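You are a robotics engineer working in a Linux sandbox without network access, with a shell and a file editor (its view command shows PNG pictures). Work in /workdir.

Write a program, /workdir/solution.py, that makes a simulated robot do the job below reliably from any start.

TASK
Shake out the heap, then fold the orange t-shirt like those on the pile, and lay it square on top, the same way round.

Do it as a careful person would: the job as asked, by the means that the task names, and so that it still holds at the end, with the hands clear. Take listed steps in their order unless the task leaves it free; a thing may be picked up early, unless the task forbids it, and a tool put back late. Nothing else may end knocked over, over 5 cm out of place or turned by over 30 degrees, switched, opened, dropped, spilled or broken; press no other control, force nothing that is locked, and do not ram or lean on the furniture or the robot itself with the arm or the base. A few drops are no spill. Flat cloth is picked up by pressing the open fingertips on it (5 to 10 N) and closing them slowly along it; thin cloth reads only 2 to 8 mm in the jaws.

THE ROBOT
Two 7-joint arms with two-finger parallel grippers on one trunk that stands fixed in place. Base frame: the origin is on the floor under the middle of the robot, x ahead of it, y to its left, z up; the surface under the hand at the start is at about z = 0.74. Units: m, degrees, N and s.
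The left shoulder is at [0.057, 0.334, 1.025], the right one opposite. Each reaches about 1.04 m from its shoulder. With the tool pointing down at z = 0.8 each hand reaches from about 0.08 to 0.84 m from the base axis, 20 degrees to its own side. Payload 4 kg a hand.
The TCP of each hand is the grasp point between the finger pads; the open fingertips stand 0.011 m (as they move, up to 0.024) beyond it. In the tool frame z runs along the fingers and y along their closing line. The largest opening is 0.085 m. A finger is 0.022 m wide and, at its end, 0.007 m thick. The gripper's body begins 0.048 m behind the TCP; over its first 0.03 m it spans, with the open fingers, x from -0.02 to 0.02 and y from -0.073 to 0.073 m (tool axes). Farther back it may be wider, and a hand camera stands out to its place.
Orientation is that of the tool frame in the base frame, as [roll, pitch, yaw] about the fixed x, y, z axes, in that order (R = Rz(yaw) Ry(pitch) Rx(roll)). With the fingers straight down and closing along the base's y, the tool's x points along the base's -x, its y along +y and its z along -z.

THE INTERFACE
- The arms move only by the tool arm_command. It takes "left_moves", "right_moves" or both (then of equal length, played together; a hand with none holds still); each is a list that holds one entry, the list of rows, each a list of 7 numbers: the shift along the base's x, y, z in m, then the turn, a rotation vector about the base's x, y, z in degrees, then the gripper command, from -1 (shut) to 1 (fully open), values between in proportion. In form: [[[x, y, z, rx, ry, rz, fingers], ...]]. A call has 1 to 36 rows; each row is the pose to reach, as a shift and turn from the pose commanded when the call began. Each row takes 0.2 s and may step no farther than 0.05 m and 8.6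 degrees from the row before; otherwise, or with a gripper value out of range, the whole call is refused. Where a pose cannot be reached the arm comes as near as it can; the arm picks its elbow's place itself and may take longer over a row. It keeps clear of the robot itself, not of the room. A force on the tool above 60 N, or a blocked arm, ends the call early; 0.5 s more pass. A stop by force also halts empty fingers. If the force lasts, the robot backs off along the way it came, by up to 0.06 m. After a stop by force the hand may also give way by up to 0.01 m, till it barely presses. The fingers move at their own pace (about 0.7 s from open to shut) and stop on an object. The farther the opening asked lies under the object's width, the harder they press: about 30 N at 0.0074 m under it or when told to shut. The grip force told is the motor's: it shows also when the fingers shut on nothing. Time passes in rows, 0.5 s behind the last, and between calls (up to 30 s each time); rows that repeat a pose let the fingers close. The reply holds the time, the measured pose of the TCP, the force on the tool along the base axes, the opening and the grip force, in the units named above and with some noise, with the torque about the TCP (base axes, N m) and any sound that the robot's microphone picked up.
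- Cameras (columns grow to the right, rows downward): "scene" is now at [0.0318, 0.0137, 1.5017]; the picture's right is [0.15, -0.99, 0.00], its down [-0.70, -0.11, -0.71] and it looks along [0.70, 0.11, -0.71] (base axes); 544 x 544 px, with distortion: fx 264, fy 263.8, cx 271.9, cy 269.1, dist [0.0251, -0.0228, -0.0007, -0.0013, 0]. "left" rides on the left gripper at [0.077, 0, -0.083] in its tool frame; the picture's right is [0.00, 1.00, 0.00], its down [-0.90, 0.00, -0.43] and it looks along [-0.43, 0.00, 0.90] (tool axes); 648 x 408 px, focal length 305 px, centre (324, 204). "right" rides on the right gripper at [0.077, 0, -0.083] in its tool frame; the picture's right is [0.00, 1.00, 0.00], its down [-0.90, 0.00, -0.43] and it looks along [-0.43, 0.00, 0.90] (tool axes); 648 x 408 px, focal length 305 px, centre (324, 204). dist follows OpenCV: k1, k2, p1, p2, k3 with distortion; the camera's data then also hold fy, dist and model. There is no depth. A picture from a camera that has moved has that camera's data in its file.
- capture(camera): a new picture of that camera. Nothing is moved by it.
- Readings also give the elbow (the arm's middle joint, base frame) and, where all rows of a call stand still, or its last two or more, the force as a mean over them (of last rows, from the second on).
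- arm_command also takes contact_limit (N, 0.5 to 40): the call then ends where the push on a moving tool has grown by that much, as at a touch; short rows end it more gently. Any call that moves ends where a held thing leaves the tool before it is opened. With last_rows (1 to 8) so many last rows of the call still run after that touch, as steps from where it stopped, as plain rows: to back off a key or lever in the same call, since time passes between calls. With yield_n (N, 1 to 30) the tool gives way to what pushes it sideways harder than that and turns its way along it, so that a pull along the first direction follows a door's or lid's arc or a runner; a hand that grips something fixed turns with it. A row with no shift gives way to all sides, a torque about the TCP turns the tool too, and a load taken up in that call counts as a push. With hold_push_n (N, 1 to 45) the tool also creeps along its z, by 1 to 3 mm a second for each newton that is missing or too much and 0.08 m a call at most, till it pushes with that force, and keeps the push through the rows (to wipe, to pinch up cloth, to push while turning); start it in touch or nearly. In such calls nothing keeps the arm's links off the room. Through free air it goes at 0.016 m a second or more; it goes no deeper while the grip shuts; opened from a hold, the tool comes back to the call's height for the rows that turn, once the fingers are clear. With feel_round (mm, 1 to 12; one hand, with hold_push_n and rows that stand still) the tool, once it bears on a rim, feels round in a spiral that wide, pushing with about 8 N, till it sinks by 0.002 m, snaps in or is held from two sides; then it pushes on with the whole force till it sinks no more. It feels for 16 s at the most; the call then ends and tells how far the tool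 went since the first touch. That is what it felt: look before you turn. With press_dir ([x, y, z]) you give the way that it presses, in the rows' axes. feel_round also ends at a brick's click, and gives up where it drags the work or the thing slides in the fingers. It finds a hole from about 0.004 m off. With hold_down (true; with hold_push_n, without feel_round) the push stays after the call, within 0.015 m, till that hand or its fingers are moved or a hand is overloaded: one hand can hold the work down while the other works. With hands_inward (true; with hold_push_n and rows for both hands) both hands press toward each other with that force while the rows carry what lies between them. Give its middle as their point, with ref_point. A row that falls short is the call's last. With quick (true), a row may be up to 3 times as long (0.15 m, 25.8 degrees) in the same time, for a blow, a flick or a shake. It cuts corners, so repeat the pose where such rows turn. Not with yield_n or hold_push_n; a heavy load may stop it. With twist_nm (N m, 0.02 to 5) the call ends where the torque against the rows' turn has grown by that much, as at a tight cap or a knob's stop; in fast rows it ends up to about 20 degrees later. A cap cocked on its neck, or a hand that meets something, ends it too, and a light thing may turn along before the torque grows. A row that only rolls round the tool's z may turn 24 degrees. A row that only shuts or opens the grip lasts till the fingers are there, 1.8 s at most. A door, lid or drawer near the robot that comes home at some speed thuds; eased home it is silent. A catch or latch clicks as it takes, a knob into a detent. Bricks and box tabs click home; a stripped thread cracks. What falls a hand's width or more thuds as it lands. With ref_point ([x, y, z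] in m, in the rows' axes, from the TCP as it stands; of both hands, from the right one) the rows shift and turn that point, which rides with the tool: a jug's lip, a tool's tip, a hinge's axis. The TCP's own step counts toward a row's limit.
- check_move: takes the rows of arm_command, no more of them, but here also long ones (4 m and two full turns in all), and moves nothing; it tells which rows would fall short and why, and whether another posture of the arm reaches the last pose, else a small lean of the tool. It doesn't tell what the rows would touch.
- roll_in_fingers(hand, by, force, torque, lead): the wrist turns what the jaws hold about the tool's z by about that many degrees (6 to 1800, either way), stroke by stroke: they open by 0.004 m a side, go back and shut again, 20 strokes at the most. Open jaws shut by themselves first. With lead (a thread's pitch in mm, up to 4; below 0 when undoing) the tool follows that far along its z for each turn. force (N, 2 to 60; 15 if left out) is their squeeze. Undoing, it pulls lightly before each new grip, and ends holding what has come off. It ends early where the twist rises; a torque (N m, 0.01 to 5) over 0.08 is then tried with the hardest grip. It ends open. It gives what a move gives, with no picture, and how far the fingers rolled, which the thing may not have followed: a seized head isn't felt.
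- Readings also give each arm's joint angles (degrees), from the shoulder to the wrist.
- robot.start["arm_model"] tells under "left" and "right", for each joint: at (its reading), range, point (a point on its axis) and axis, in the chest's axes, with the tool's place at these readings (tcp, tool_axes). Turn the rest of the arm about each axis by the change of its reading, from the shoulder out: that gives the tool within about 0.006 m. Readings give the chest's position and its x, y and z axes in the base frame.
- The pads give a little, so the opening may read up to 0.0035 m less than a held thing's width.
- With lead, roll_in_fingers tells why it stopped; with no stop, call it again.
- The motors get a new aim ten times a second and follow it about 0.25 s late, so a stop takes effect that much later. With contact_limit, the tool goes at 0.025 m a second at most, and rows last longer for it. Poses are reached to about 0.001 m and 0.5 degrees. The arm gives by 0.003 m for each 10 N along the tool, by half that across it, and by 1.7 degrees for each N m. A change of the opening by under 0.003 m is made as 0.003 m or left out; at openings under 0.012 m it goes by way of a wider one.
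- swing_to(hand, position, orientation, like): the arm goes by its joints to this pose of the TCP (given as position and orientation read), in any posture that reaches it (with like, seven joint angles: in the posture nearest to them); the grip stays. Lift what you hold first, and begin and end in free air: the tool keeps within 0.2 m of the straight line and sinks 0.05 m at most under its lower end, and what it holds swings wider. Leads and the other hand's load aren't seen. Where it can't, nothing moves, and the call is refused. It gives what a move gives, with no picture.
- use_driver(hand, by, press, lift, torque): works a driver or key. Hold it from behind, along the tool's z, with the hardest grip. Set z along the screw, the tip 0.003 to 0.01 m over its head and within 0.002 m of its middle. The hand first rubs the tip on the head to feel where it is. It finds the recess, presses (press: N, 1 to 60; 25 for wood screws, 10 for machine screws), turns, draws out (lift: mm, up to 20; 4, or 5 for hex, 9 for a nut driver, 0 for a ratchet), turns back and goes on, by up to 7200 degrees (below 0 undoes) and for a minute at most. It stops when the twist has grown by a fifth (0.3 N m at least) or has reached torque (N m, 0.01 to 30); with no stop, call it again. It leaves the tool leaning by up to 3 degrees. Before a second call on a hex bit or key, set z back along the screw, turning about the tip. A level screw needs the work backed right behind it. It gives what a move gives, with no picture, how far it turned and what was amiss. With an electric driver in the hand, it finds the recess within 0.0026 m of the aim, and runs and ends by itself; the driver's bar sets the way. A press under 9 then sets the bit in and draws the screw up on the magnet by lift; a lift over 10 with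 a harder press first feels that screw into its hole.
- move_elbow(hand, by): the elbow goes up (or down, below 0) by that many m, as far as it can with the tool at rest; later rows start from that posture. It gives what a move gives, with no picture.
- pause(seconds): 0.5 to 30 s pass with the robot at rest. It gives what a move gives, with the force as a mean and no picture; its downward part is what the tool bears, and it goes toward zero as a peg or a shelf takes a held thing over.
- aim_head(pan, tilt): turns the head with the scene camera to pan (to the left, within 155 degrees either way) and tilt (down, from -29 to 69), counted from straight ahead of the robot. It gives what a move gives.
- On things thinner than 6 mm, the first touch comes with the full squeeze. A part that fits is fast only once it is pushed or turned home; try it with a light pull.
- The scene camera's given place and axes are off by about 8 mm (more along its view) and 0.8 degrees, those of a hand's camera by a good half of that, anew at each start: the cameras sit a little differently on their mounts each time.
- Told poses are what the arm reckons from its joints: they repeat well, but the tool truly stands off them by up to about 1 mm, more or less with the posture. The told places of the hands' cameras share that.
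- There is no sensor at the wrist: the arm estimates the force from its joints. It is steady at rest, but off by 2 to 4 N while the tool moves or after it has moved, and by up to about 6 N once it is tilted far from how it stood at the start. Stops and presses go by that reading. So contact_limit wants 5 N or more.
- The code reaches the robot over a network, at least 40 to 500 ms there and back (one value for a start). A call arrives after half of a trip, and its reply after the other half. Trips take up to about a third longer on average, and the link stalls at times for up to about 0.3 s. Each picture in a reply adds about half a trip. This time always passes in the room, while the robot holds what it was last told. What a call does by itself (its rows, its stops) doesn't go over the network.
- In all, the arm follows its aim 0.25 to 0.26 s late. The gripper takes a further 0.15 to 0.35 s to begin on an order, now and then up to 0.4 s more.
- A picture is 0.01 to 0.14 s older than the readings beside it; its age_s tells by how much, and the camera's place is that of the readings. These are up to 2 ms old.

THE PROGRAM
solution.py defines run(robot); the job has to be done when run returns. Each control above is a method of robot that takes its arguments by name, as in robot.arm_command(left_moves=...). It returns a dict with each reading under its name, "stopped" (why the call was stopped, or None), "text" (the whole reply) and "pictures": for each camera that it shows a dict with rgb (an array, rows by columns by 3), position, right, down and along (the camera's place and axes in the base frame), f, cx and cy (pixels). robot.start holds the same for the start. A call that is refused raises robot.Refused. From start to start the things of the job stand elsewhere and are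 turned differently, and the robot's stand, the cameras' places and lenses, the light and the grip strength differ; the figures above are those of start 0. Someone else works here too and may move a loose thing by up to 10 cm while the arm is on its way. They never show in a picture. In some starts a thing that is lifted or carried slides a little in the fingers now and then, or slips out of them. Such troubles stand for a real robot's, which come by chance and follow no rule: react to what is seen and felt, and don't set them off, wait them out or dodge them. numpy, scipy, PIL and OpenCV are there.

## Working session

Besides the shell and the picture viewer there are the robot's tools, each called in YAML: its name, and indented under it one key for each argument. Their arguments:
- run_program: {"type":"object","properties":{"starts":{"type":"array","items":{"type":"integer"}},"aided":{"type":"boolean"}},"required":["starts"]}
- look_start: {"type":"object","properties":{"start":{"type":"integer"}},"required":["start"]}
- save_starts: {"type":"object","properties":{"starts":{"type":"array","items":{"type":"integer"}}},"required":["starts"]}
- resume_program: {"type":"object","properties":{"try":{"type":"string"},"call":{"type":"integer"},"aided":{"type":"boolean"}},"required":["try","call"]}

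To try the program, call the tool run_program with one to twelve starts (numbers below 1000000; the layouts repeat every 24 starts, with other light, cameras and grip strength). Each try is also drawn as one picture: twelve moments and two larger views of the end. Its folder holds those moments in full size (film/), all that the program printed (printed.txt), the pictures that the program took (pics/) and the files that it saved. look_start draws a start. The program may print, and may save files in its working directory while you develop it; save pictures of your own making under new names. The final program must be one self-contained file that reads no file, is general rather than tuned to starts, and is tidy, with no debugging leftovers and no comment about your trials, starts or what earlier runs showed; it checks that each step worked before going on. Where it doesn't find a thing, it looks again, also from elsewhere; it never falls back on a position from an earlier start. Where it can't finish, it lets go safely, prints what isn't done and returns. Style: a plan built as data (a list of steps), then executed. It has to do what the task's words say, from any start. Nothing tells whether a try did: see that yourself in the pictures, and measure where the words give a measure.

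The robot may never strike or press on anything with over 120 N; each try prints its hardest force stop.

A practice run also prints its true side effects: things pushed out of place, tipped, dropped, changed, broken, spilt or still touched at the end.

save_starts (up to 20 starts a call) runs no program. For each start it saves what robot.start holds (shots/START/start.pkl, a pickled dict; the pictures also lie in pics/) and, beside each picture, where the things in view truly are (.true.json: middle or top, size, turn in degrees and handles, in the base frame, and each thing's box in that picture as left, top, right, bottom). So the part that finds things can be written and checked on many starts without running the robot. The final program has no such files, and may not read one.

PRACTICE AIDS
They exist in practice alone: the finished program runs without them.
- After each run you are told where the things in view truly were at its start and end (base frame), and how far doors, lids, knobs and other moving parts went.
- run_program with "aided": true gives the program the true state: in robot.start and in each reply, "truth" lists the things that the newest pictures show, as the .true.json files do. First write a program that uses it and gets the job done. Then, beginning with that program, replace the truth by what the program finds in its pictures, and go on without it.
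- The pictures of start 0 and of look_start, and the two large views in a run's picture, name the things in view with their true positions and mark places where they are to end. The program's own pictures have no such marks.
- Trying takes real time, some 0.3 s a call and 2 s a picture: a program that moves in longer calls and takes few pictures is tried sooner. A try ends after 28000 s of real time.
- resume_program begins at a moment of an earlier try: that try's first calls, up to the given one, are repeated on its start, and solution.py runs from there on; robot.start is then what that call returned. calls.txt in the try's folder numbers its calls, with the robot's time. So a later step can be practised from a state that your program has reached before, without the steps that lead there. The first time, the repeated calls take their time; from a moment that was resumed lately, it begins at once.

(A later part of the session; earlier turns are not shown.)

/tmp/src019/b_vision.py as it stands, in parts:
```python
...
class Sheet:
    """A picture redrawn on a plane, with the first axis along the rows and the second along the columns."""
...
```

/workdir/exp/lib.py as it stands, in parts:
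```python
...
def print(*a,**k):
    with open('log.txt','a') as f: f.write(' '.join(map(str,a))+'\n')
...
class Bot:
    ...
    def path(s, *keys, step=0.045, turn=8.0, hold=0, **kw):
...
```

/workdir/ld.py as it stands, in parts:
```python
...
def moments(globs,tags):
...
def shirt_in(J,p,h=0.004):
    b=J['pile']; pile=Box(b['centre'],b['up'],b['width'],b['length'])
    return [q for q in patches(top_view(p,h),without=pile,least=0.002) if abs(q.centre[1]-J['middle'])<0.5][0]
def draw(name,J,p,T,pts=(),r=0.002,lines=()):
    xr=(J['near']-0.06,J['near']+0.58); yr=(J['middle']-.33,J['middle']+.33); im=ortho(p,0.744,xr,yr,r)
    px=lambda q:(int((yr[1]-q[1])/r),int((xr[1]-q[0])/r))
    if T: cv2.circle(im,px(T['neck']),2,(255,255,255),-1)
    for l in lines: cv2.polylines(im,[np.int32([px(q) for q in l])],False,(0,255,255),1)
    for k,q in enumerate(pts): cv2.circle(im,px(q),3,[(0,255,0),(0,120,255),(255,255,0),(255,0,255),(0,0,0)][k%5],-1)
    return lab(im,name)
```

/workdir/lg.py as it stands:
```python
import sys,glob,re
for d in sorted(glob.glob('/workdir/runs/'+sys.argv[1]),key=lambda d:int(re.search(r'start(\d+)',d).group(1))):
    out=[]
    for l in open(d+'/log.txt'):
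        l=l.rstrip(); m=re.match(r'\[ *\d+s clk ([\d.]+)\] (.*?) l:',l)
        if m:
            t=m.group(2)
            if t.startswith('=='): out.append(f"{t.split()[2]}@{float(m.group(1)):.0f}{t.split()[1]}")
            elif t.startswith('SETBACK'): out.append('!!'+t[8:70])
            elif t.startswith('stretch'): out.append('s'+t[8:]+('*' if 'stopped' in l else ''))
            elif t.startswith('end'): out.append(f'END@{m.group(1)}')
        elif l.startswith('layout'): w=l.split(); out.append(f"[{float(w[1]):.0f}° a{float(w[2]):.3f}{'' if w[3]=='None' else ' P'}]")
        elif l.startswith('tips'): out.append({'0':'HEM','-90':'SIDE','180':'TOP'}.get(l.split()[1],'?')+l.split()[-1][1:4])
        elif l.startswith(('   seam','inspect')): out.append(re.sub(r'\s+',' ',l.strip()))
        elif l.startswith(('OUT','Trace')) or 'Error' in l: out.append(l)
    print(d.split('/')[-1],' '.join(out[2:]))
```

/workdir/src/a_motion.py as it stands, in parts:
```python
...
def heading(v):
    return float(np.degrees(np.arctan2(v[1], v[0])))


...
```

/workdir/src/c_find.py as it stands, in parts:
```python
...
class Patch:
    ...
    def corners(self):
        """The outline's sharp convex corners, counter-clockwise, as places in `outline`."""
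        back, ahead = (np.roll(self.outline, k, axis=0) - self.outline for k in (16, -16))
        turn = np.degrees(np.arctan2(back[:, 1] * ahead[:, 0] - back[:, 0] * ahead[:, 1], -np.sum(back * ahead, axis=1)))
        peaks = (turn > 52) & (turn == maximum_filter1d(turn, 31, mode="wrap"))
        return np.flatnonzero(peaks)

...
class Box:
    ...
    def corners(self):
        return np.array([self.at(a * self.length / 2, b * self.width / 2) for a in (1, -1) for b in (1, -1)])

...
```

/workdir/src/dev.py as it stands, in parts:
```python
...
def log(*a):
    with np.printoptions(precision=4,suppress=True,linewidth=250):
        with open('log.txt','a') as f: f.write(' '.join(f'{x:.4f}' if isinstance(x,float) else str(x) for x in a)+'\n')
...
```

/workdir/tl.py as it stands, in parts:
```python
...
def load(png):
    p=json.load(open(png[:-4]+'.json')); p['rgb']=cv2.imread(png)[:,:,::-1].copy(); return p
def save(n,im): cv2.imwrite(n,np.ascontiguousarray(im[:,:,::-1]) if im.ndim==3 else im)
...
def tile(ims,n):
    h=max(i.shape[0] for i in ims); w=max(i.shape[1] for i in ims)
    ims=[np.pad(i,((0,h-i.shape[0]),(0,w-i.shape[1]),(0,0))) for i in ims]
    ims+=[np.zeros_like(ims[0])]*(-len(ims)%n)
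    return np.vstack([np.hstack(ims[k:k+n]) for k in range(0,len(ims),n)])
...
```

View /workdir/view/a.png

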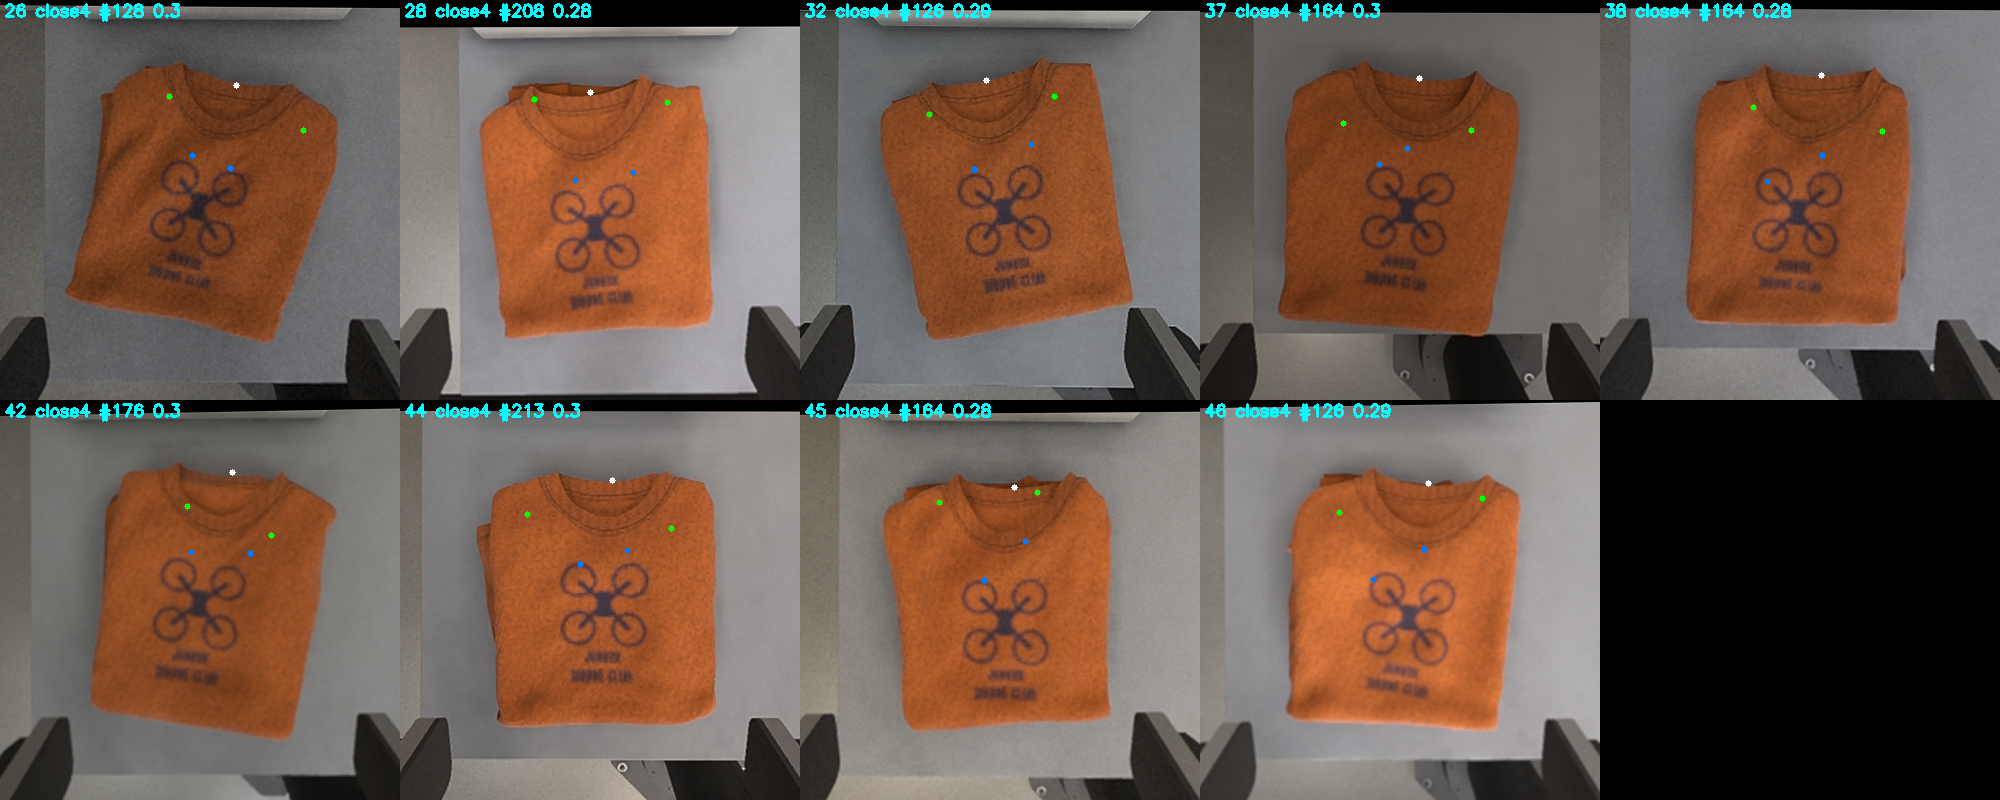

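```bash
cd /workdir; cat > /tmp/g1.py <<'EOF'
import sys,glob,re,numpy as np
rows=[]
for d in sorted(glob.glob('/workdir/runs/01[6-9]_*')+glob.glob('/workdir/runs/020_*')):
    L=open(d+'/log.txt').read().split('\n')
    for a,b in zip(L,L[1:]):
        if '] down ' in a and '] closed ' in b:
            A=re.findall(r'([lr]):(\[.*?\]) F(\[.*?\]) g([\d.]+)',a); B=re.findall(r'([lr]):(\[.*?\]) F(\[.*?\]) g([\d.]+)',b)
            for x,y in zip(A,B):
                p=eval(x[1])
                if 0.03<float(x[3])<0.05 and p[2]<0.79:
                    sh=np.array([0.057,0.334 if x[0]=='l' else -0.334])
                    rows.append((np.linalg.norm(p[:2]-sh),eval(x[2])[2],eval(y[2])[2],float(y[3]),d.split('/')[-1],x[0],p))
R=np.array([r[:4] for r in rows]); print(len(R))
for lo in np.arange(0.2,0.85,0.07):
    m=(R[:,0]>=lo)&(R[:,0]<lo+0.07)
    if m.any(): print(f'reach {lo:.2f} n{m.sum()} Fdown',np.percentile(R[m,1],[5,50,95]).round(1),'Fclosed',np.percentile(R[m,2],[5,50,95]).round(1),'miss',(R[m,3]<0.0006).sum())
for r in rows:
    if r[3]<0.002: print(r)
EOF
python /tmp/g1.py; cat > /tmp/g2.py <<'EOF'
import sys; sys.path.insert(0,'/workdir')
from ld import *
import collections
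D=sum([pickle.load(open(f,'rb')) for f in sys.argv[1].split(',')],[]); E=collections.defaultdict(list)
for d in D:
    T=d['T']; oc=np.array(T['own_corners']); s=shirt_in(d['J'],d['p'],0.005); C=s.outline[s.corners()]
    if not len(C): continue
    for c in oc[:2]:
        k=np.argmin(np.linalg.norm(C-c[:2],axis=1))
        if c[2]<0.7435 and np.linalg.norm(C[k]-c[:2])<0.025 and c[0]>d['J']['near']+0.2: E[d['n'].split('#')[0]].append(C[k]-c[:2])
for k,v in E.items(): print(k,len(v),np.round(np.median(v,0)*1000),np.round(np.std(v,0)*1000))
EOF
python /tmp/g2.py /tmp/D18.pkl,/tmp/D19.pkl,/tmp/D20.pkl
```

```text
912
reach 0.20 n24 Fdown [ 2.4  6.6 11.9] Fclosed [ 0.9  5.4 11.5] miss 1
reach 0.27 n32 Fdown [ 1.9  7.7 13.2] Fclosed [ 1.7  7.8 13. ] miss 0
reach 0.34 n66 Fdown [ 3.   7.8 12.7] Fclosed [-0.9  6.9 12.6] miss 0
reach 0.41 n81 Fdown [ 2.4  7.2 11.4] Fclosed [ 1.8  6.7 12.1] miss 0
reach 0.48 n146 Fdown [ 3.3  6.8 10.5] Fclosed [ 1.9  5.7 10.1] miss 2
reach 0.55 n232 Fdown [ 3.1  6.  10. ] Fclosed [2.1 5.1 8.9] miss 0
reach 0.62 n193 Fdown [2.5 5.4 8.7] Fclosed [1.7 4.5 7.9] miss 0
reach 0.69 n86 Fdown [1.1 4.8 7.7] Fclosed [0.7 4.1 6.9] miss 2
reach 0.76 n31 Fdown [-0.   3.9  5.8] Fclosed [-0.3  3.   4.9] miss 2
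reach 0.83 n13 Fdown [-1.8  3.2  4.9] Fclosed [-2.3  1.8  4.4] miss 0
(np.float64(0.427907700328003), 4.3, 6.3, 0.0015, '016_start23', 'l', [0.306, -0.014, 0.764])
(np.float64(0.40992804246599185), 5.4, -1.2, 0.0017, '017_start14', 'l', [0.286, -0.006, 0.764])
(np.float64(0.38371994996351183), 4.8, 2.4, 0.0015, '017_start21', 'l', [0.382, 0.13, 0.767])
(np.float64(0.42343004144722657), 10.4, 9.1, 0.0015, '018_start21', 'l', [0.42, 0.116, 0.769])
(np.float64(0.8804981544557603), -4.3, -5.3, 0.0015, '018_start22', 'l', [0.668, -0.3, 0.764])
(np.float64(0.6538516651351436), 4.9, 1.6, 0.0015, '018_start8', 'r', [0.698, -0.205, 0.762])
(np.float64(0.6029593684486542), 3.7, 4.4, 0.0019, '019_start6', 'l', [0.611, 0.096, 0.765])
(np.float64(0.7879904821760222), -0.5, -1.4, 0.0, '020_start24', 'l', [0.762, -0.018, 0.765])
(np.float64(0.7853254102599763), 0.4, 1.2, 0.0, '020_start24', 'l', [0.757, -0.022, 0.765])
(np.float64(0.24313165157996192), 9.4, 7.8, 0.0, '020_start24', 'r', [0.3, -0.342, 0.766])
(np.float64(0.2364148895480147), 9.5, 6.0, 0.0013, '020_start24', 'r', [0.293, -0.348, 0.768])
(np.float64(0.6912134257955352), 26.0, 20.0, 0.0, '020_start28', 'r', [0.637, 0.042, 0.782])
(np.float64(0.6178106506042121), 2.7, 1.5, 0.0019, '020_start29', 'l', [0.63, 0.103, 0.764])
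(np.float64(0.6141148101128974), 3.0, 1.7, 0.0019, '020_start29', 'r', [0.661, -0.223, 0.762])
(np.float64(0.7492723136483824), 3.4, 3.0, 0.0, '020_start29', 'r', [0.672, 0.094, 0.766])
(np.float64(0.51621410286818), 7.2, 5.2, 0.0019, '020_start29', 'r', [0.566, -0.248, 0.765])
(np.float64(0.5340936247513164), 6.2, 4.0, 0.0016, '020_start29', 'r', [0.587, -0.268, 0.765])
(np.float64(0.19400257730246784), 13.2, 11.3, 0.0016, '020_start29', 'r', [0.251, -0.333, 0.767])
(np.float64(0.539708254522756), 1.5, 0.0, 0.0, '020_start29', 'r', [0.594, -0.28, 0.762])
(np.float64(0.541798855665089), 2.3, 1.0, 0.0, '020_start29', 'r', [0.596, -0.279, 0.762])
(np.float64(0.6057392178157197), 5.0, 4.4, 0.0017, '020_start37', 'r', [0.575, -0.02, 0.768])
(np.float64(0.6688019138728596), -0.5, -1.7, 0.0019, '020_start45', 'r', [0.721, -0.254, 0.762])
(np.float64(0.6356256760075067), 3.4, 3.7, 0.0019, '020_start45', 'l', [0.661, 0.136, 0.764])
(np.float64(0.664675860852491), 1.7, 2.3, 0.0019, '020_start45', 'r', [0.712, -0.221, 0.764])
(np.float64(0.40336831804196027), 4.4, 1.9, 0.0019, '020_start45', 'l', [0.402, 0.125, 0.767])
018.0 1 [ 4. -2.] [0. 0.]
018.2 1 [ 1. -2.] [0. 0.]
018.4 1 [6. 3.] [0. 0.]
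018.5 2 [ 6. -2.] [1. 3.]
018.13 3 [ 5. -2.] [4. 5.]
019.1 1 [14. 11.] [0. 0.]
019.3 5 [ 0. -3.] [10.  3.]
019.6 1 [-1. -1.] [0. 0.]
019.7 2 [11.  3.] [4. 2.]
019.9 1 [ 6. -2.] [0. 0.]
019.10 2 [ 7. -0.] [1. 4.]
019.11 4 [ 1. -3.] [4. 1.]
019.12 1 [-6.  3.] [0. 0.]
019.15 3 [-4. -1.] [2. 5.]
019.17 4 [7. 5.] [4. 2.]
019.19 3 [4. 5.] [1. 2.]
019.23 6 [8. 2.] [5. 6.]
020.24 2 [-1. -5.] [1. 0.]
020.28 3 [ 2. -2.] [2. 4.]
020.29 6 [12. -5.] [4. 3.]
020.32 2 [0. 2.] [4. 4.]
020.38 2 [ 8. -2.] [7. 0.]
020.40 6 [10.  0.] [7. 4.]
020.42 2 [-5.  7.] [8. 9.]
020.44 3 [-5. -2.] [2. 2.]
020.45 2 [ 5. -1.] [0. 0.]
020.46 2 [-1.  4.] [7. 5.]
```

```bash
cd /workdir; cat > /tmp/h4.py <<'EOF'
import sys; sys.path.insert(0,'/workdir')
from ld import *
M=list(moments(sys.argv[1],'laid,hang')); ims=[]
for a,b,c in zip(M,M[1:],M[2:]):
    if len({x[0].split('#')[0] for x in (a,b,c)})>1 or b[3].get('top_z',0)<1 or a[3].get('top_z',1)>1 or c[3].get('top_z',1)>1: continue
    def ang(T): return heading(np.array(T['neck'][:2])-np.array(T['own_corners'][:2])[:,:2].mean(0))
    if not(abs(ang(a[3]))<20 and -110<ang(c[3])<-50 and a[3]['lies_open']>0.65): continue
    T=b[3]; oc=np.array(T['own_corners']); J=b[1]
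    hang=Sheet(b[2],[J['near']+0.26,J['middle']+0.3,1.36],[0,0,-1],[0,-1,0],(0.6,0.6),0.003).rgb
    oc2=np.array(c[3]['own_corners']); s=shirt_in(c[1],c[2],0.005); k=np.argmax(oc2[:2,0]); tuck=np.linalg.norm(s.outline-oc2[k,:2],axis=1).min()
    lo=np.argmin(oc[:2,2]); hi=1-lo
    print(a[0],f"ang{ang(c[3]):.0f} tuck{tuck:.3f} z{oc2[k,2]:.3f} free hem",np.round(oc[lo]-oc[hi],3),'free sleeve',np.round(oc[2+np.argmin(oc[2:,2])]-oc[hi],3))
    ims+= [draw(a[0][1:],a[1],a[2],None,[],0.0033)[:194,:200],hang[:194,:200],draw(f'{tuck:.3f}',c[1],c[2],None,[],0.0033)[:194,:200]]
ims=[np.pad(i,((0,194-i.shape[0]),(0,200-i.shape[1]),(0,0))) for i in ims]
save('/workdir/view/a.png',tile(ims,9))
EOF
python /tmp/h4.py '019_*,020_*'; diff <(sed -n '/def side(/,/def crease/p' /tmp/src018/c_find.py) <(sed -n '/def side(/,/def crease/p' src/c_find.py); ls /tmp/src* src/old*
```

```text
019.1#63 ang-72 tuck0.000 z0.745 free hem [-0.04   0.048 -0.286] free sleeve [ 0.029 -0.253 -0.44 ]
019.3#99 ang-101 tuck0.004 z0.742 free hem [-0.038 -0.038 -0.199] free sleeve [-0.021 -0.395 -0.301]
019.6#88 ang-77 tuck0.003 z0.748 free hem [-0.013  0.027 -0.344] free sleeve [-0.02  -0.27  -0.497]
019.7#88 ang-73 tuck0.001 z0.747 free hem [-0.023  0.035 -0.297] free sleeve [ 0.019 -0.287 -0.464]
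019.9#127 ang-78 tuck0.003 z0.745 free hem [-0.021  0.03  -0.34 ] free sleeve [-0.007 -0.297 -0.493]
019.10#89 ang-80 tuck0.004 z0.749 free hem [-0.036  0.038 -0.303] free sleeve [ 0.02  -0.283 -0.456]
019.11#63 ang-82 tuck0.005 z0.743 free hem [-0.028  0.017 -0.323] free sleeve [-0.014 -0.314 -0.439]
019.11#205 ang-79 tuck0.004 z0.742 free hem [-0.009  0.024 -0.327] free sleeve [-0.03  -0.31  -0.462]
019.12#63 ang-77 tuck0.004 z0.751 free hem [-0.056  0.011 -0.317] free sleeve [-0.005 -0.285 -0.446]
019.12#169 ang-68 tuck0.041 z0.742 free hem [-0.039  0.051 -0.318] free sleeve [ 0.006 -0.244 -0.484]
019.15#88 ang-106 tuck0.008 z0.749 free hem [ 0.027 -0.069 -0.224] free sleeve [-0.025 -0.27  -0.239]
019.17#113 ang-75 tuck0.038 z0.742 free hem [-0.034  0.021 -0.333] free sleeve [-0.005 -0.277 -0.488]
019.19#111 ang-73 tuck0.048 z0.747 free hem [-0.027 -0.028 -0.33 ] free sleeve [-0.033 -0.247 -0.5  ]
019.23#138 ang-70 tuck0.009 z0.742 free hem [ 0.02   0.065 -0.314] free sleeve [ 0.044 -0.203 -0.485]
020.26#63 ang-80 tuck0.002 z0.748 free hem [-0.033  0.036 -0.315] free sleeve [-0.015 -0.296 -0.445]
020.28#101 ang-72 tuck0.084 z0.742 free hem [-0.057 -0.059 -0.317] free sleeve [ 0.    -0.258 -0.486]
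020.28#145 ang-75 tuck0.005 z0.742 free hem [ 0.016  0.041 -0.316] free sleeve [-0.005 -0.278 -0.463]
020.29#108 ang-84 tuck0.006 z0.742 free hem [-0.028  0.027 -0.309] free sleeve [-0.045 -0.288 -0.437]
020.32#63 ang-81 tuck0.001 z0.742 free hem [-0.004  0.027 -0.336] free sleeve [ 0.014 -0.308 -0.449]
020.37#113 ang-81 tuck0.000 z0.745 free hem [-0.005  0.034 -0.312] free sleeve [ 0.023 -0.29  -0.458]
020.38#88 ang-74 tuck0.002 z0.742 free hem [ 0.     0.058 -0.326] free sleeve [-0.054 -0.243 -0.5  ]
020.40#63 ang-72 tuck0.037 z0.753 free hem [-0.064 -0.031 -0.298] free sleeve [-0.005 -0.263 -0.472]
020.40#124 ang-74 tuck0.004 z0.742 free hem [ 0.041  0.029 -0.33 ] free sleeve [ 0.03  -0.239 -0.494]
020.42#63 ang-76 tuck0.054 z0.742 free hem [-0.083 -0.014 -0.307] free sleeve [ 0.013 -0.273 -0.459]
020.42#99 ang-78 tuck0.023 z0.750 free hem [-0.06   0.004 -0.33 ] free sleeve [ 0.001 -0.257 -0.463]
020.44#100 ang-75 tuck0.051 z0.742 free hem [-0.058 -0.007 -0.316] free sleeve [-0.01  -0.301 -0.48 ]
020.44#149 ang-69 tuck0.035 z0.746 free hem [ 0.003  0.021 -0.331] free sleeve [ 0.008 -0.219 -0.483]
020.45#89 ang-75 tuck0.001 z0.749 free hem [ 0.032  0.044 -0.333] free sleeve [-0.002 -0.25  -0.498]
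020.46#63 ang-80 tuck0.002 z0.748 free hem [ 0.022  0.013 -0.318] free sleeve [ 0.014 -0.284 -0.452]
1,4c1,4
<     def side(self, side):
<         """Grips at the hem corner and the shoulder of one side, if that side lies open."""
<         seam = self.seam(side)
<         if seam is None:
---
>     def side(self):
>         """Grips at the hem corner and the shoulder of the left side, if that side lies open."""
>         seam, turn = self.seam(), heading(self.up)
>         if seam is None or not -125 < turn < 30:
7,8c7,10
<         sleeve, out = self.sleeve(side), side * across(up)
<         shoulder = self.shirt.walk(sleeve, np.clip((sleeve - corner) @ out + 0.02, 0.02, 0.125), up - out)
---
>         sleeve, left = self.sleeve(1), across(up)
>         if turn > -30:
>             return [self.grip(corner), (self.grip(sleeve)[0], across(unit(sleeve - corner)))]
>         shoulder = self.shirt.walk(sleeve, np.clip((sleeve - corner) @ left + 0.01, 0.02, 0.115), up - left)
10,11c12
<         grips = [self.grip(corner), (shoulder - 0.016 * up, across(up))]
<         return grips[::side] if 0.3 < np.linalg.norm(shoulder - corner) < 0.48 else None
---
>         return [self.grip(corner), (shoulder - 0.016 * up, across(up))]
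/tmp/src018:
a_motion.py
b_vision.py
c_find.py
d_pattern.py
dev.py
e_job.py
f_steps.py
mk.sh
old
old2
old3
res.sh
t1.py
t2.py
t3.py
t9.py
x1.py

/tmp/src019:
a_motion.py
b_vision.py
c_find.py
d_pattern.py
dev.py
e_job.py
f_steps.py
mk.sh
old
old2
old3
res.sh
t1.py
t2.py
t3.py
t4.py
t9.py
x1.py

src/old:
a_motion.py
b_vision.py
c_find.py
d_pattern.py
dev.py
e_job.py
f_steps.py
t1.py
t2.py
t3.py
t9.py

src/old2:
a_motion.py
b_vision.py
c_find.py
d_pattern.py
dev.py
e_job.py
f_steps.py
t1.py
t2.py
t3.py
t9.py
x1.py

src/old3:
a_motion.py
b_vision.py
c_find.py
d_pattern.py
dev.py
e_job.py
f_steps.py
t1.py
t2.py
t3.py
t9.py
x1.py
```

View /workdir/view/a.png

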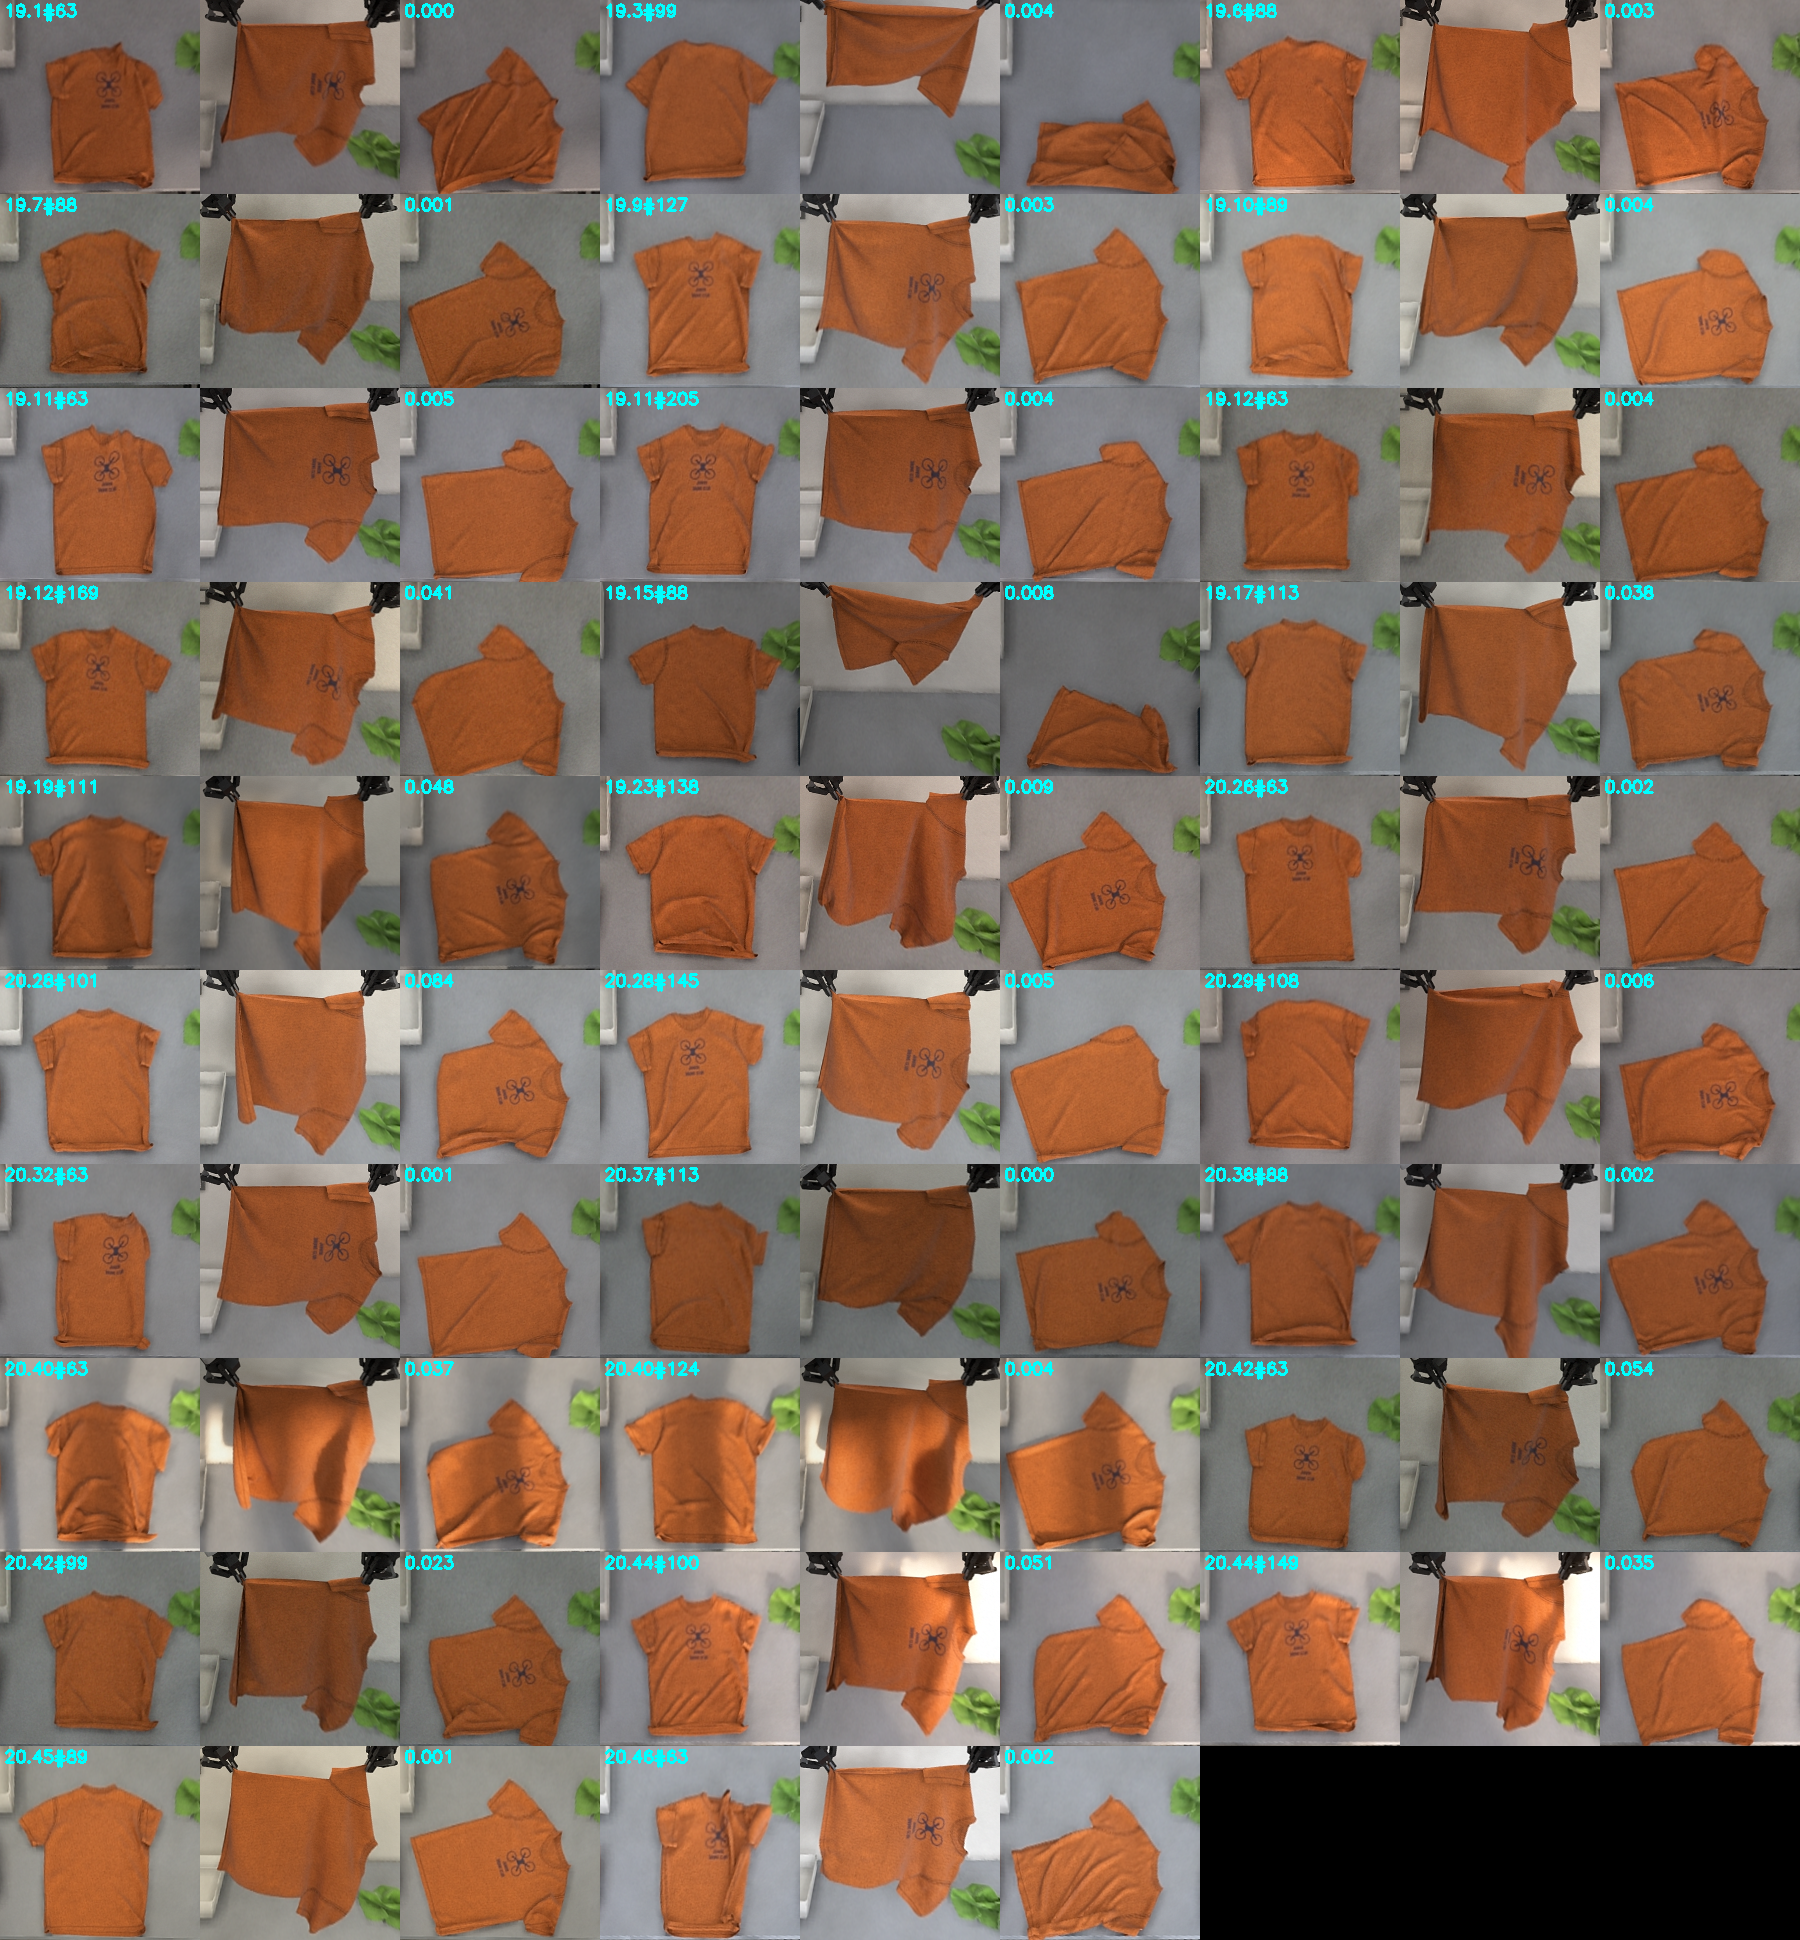

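```bash
cd /workdir; python /tmp/h4.py '016_*,017_*,018_*'; python lg.py '018_*' | cut -c1-420
```

```text
017.4#88 ang-108 tuck0.003 z0.742 free hem [-0.017 -0.06  -0.248] free sleeve [-0.011 -0.437 -0.195]
017.5#113 ang-100 tuck0.001 z0.748 free hem [-0.033  0.03  -0.075] free sleeve [-0.03 -0.3  -0.26]
017.8#63 ang-95 tuck0.009 z0.742 free hem [-0.005 -0.071 -0.259] free sleeve [ 0.007 -0.382 -0.326]
017.13#87 ang-105 tuck0.018 z0.743 free hem [-0.04  -0.086 -0.299] free sleeve [-0.006 -0.453 -0.311]
017.18#87 ang-109 tuck0.001 z0.752 free hem [-0.014 -0.083 -0.266] free sleeve [ 0.035 -0.46  -0.218]
017.20#100 ang-83 tuck0.004 z0.743 free hem [-0.046  0.028 -0.311] free sleeve [ 0.003 -0.331 -0.42 ]
017.21#63 ang-85 tuck0.004 z0.748 free hem [-0.023  0.001 -0.323] free sleeve [ 0.021 -0.346 -0.431]
018.4#88 ang-102 tuck0.002 z0.742 free hem [-0.047 -0.024 -0.27 ] free sleeve [-0.045 -0.374 -0.361]
018.5#75 ang-91 tuck0.001 z0.747 free hem [-0.007  0.012 -0.063] free sleeve [ 0.089 -0.281 -0.182]
018.5#124 ang-89 tuck0.001 z0.742 free hem [-0.044  0.01  -0.304] free sleeve [-0.016 -0.324 -0.415]
018.13#87 ang-77 tuck0.059 z0.743 free hem [-0.055 -0.084 -0.271] free sleeve [-0.035 -0.299 -0.417]
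018.16#63 ang-82 tuck0.003 z0.752 free hem [-0.032  0.035 -0.311] free sleeve [ 0.017 -0.295 -0.438]
018_start0 shake_out@68#32 s0.434* open_out@122#50 [84° a0.091] ?.36 s0.410 [84° a0.140 P] seam 0.0039 0.4574 0.1803 0.1980 0.0997 TOP.35 s0.408* [168° a0.132] HEM.31 s0.332 [-6° a0.167 P] seam 0.0041 0.4514 0.1701 0.1818 0.1350 fold_first_side@217#87 s0.433 fold_second_side@251#99 fold_in_half@267#106 stack@289#115 inspect@315#126 END@319.6
018_start2 shake_out@71#32 s0.437* open_out@125#50 [90° a0.100] ?.37 s0.411 [84° a0.153 P] seam 0.0055 0.4862 0.1412 0.1757 0.1304 TOP.36 !!#68 the cloth slipped out of the fingers pick_up@178#68 shake_out@178#68 s0.460 open_out@234#88 [-48° a0.106 P] seam 0.0050 0.3972 0.2572 0.1964 0.1197 TOP.48 [180° a0.134] HEM.31 s0.327 [0° a0.157 P] seam 0.0059 0.4348 0.1683 0.1666 0.1312 fold_first_side@300#112 s0.399 fold_sec
018_start4 shake_out@71#33 s0.457 open_out@123#51 [84° a0.076] ?.33 s0.409 [84° a0.136 P] seam 0.0030 0.4515 0.1604 0.1835 0.0981 TOP.38 s0.436* [168° a0.131] HEM.31 s0.331 [-6° a0.163 P] seam 0.0008 0.4569 0.1630 0.1731 0.1316 fold_first_side@220#88 s0.439 fold_second_side@250#99 !!#100 the first side is not folded as it should be open_out@254#103 [-102° a0.138] SIDE.34 s0.412 [-90° a0.147] SIDE.33 s0.412 [-90° a0.1
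018_start5 shake_out@65#32 s0.458 open_out@114#50 [78° a0.066] ?.34 s0.409 [96° a0.127] HEM.31 s0.329 [0° a0.137] SIDE.35 s0.357* [-102° a0.133 P] SIDE.34 s0.410 [-72° a0.140] TOP.43 s0.459 [-174° a0.154] HEM.32 s0.329 [-18° a0.172] SIDE.42 [-84° a0.157 P] seam 0.0118 0.4803 0.1912 0.1680 0.1545 OUT OF TIME
018_start8 shake_out@64#32 s0.301* open_out@113#50 [150° a0.054] retrail@113#0 s0.460 [42° a0.099] TOP.47 [-174° a0.121] HEM.30 s0.329 [0° a0.161 P] seam 0.0044 0.4500 0.1802 0.1710 0.1347 fold_first_side@222#99 s0.413 fold_second_side@251#110 fold_in_half@267#117 stack@288#126 inspect@315#138 END@318.7
018_start13 shake_out@63#32 s0.459 open_out@111#50 [120° a0.101] ?.32 s0.360* [96° a0.147] TOP.38 s0.410* [-174° a0.112] HEM.28 s0.273* [0° a0.146] SIDE.36 s0.395* [-66° a0.135 P] retrail@241#0 s0.462 [-42° a0.099] TOP.47 [180° a0.122] OUT OF TIME
018_start14 shake_out@68#32 s0.410* open_out@122#50 [78° a0.083] ?.36 s0.412 [102° a0.128] HEM.32 s0.331 [-6° a0.124] SIDE.35 s0.381* [-90° a0.125 P] SIDE.30 s0.412 [-78° a0.161] retrail@256#0 s0.462 [-48° a0.098] OUT OF TIME
018_start16 shake_out@65#32 s0.459 open_out@116#50 [102° a0.124] HEM.28 s0.325 [0° a0.126 P] seam 0.0109 0.4342 0.1971 0.1877 0.1397 SIDE.37 s0.406 [-84° a0.158] SIDE.39 s0.409 [-84° a0.164 P] seam 0.0069 0.4870 0.1634 0.1601 0.1470 fold_first_side@213#87 s0.441 fold_second_side@245#99 fold_in_half@262#106 stack@283#115 inspect@307#126 END@312.1
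018_start18 shake_out@75#32 s0.443* open_out@130#50 [90° a0.095] ?.35 s0.411 [84° a0.146 P] seam 0.0051 0.4533 0.1745 0.1817 0.1158 fold_first_side@166#63 !!#64 the left hand fell short open_out@185#69 [84° a0.146 P] seam 0.0033 0.4514 0.1757 0.1838 0.1157 fold_first_side@185#70 !!#71 stopped in row 14 (right hand): the force on the tool pass open_out@203#76 [84° a0.146 P] seam 0.0051 0.4534 0.1748 0.1818 0.1179 fold
018_start20 shake_out@72#32 s0.440* open_out@127#51 [102° a0.113] HEM.25 s0.308* [-6° a0.162 P] seam 0.0040 0.4557 0.1978 0.1858 0.1412 fold_first_side@163#64 s0.438 fold_second_side@195#75 fold_in_half@214#82 stack@237#91 inspect@264#102 END@268.3
018_start21 shake_out@62#32 s0.459 open_out@111#50 [108° a0.135] HEM.30 s0.328 [0° a0.162 P] seam 0.0016 0.4610 0.1760 0.1780 0.1250 fold_first_side@142#63 s0.434 fold_second_side@170#74 fold_in_half@186#81 stack@207#90 inspect@230#101 END@232.9
018_start22 shake_out@62#33 s0.458 open_out@108#51 [102° a0.121] HEM.29 s0.329 [-6° a0.161 P] seam 0.0000 0.4590 0.1947 0.1940 0.1410 fold_first_side@141#64 s0.445 fold_second_side@170#75 fold_in_half@186#82 stack@206#91 inspect@231#102 END@235.5
```

View /workdir/view/a.png

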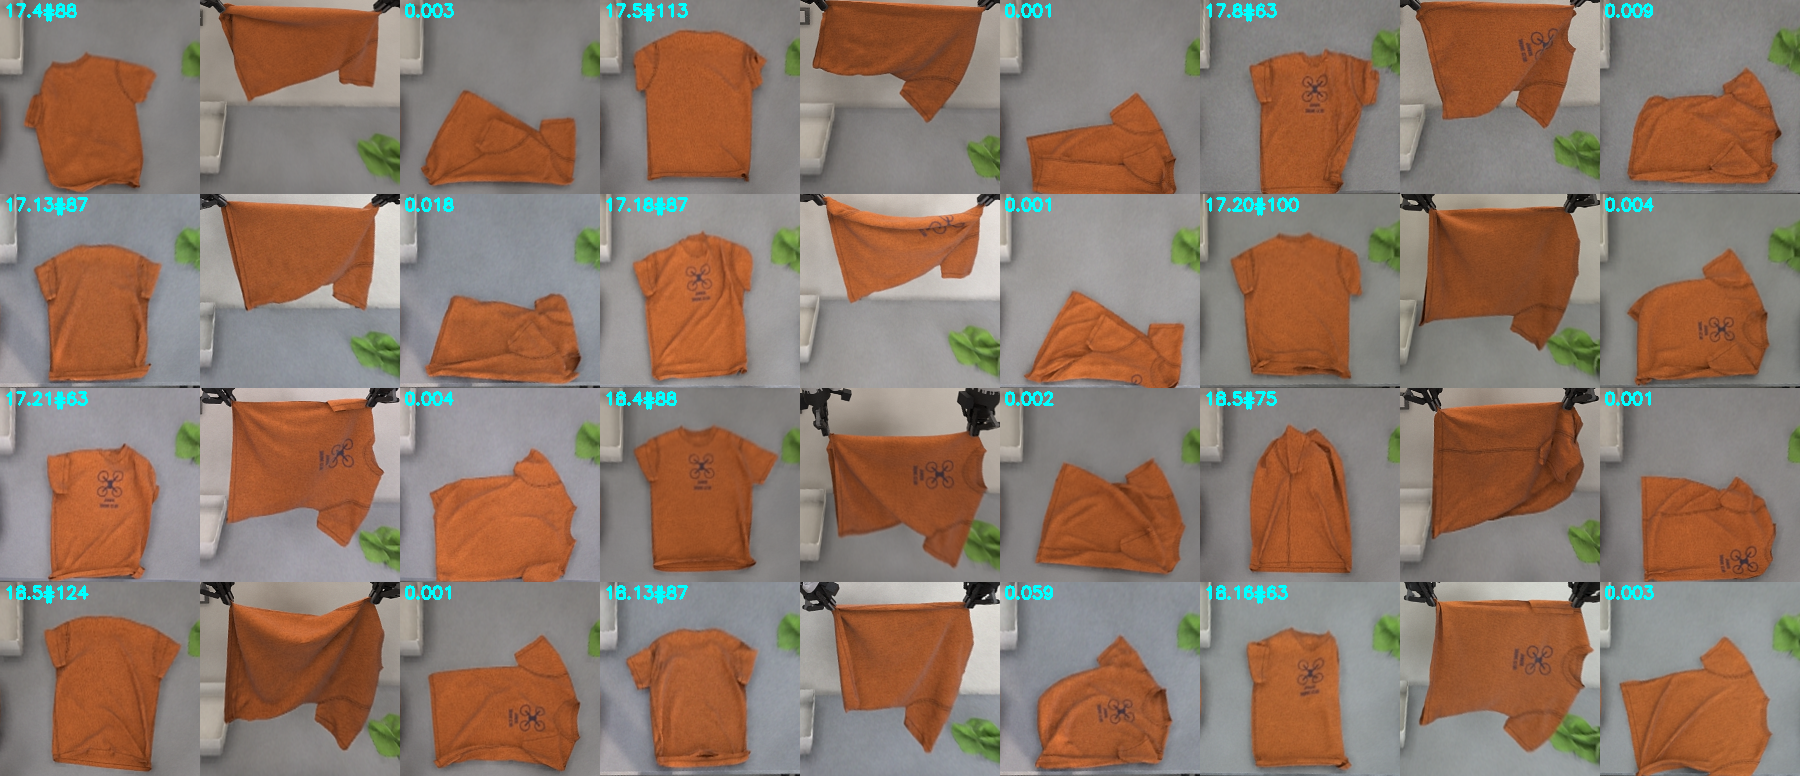

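```bash
cd /workdir; ls; ls src; wc -l src/*.py; cat src/mk.sh; cat /tmp/ed.py
```

```text
exp
kin.py
layouts.pkl
ld.py
lg.py
mock.py
mrun.py
pics
runs
shots
solution.py
src
start0
tl.py
view
vw.py
a_motion.py
b_vision.py
c_find.py
d_pattern.py
dev.py
e_job.py
f_steps.py
mk.sh
old
old2
old3
res.sh
t1.py
t2.py
t3.py
t4.py
t9.py
x1.py
  249 src/a_motion.py
  108 src/b_vision.py
  270 src/c_find.py
   76 src/d_pattern.py
   43 src/dev.py
  218 src/e_job.py
  254 src/f_steps.py
   14 src/t1.py
    0 src/t2.py
    5 src/t3.py
    6 src/t4.py
    3 src/t9.py
   41 src/x1.py
 1287 total
#!/bin/bash
cd /workdir/src; cat a_motion.py b_vision.py c_find.py e_job.py f_steps.py dev.py $1 > ../solution.py; python -c "exec(open('/workdir/solution.py').read())"
def sub(f,a,b):
    f='/workdir/src/'+f; s=open(f).read(); assert s.count(a)==1,(f,a,s.count(a)); open(f,'w').write(s.replace(a,b))
def between(f,a,b,new):
    f='/workdir/src/'+f; s=open(f).read(); i=s.index(a); j=s.index(b,i) if b else len(s); open(f,'w').write(s[:i]+new+s[j:])
```

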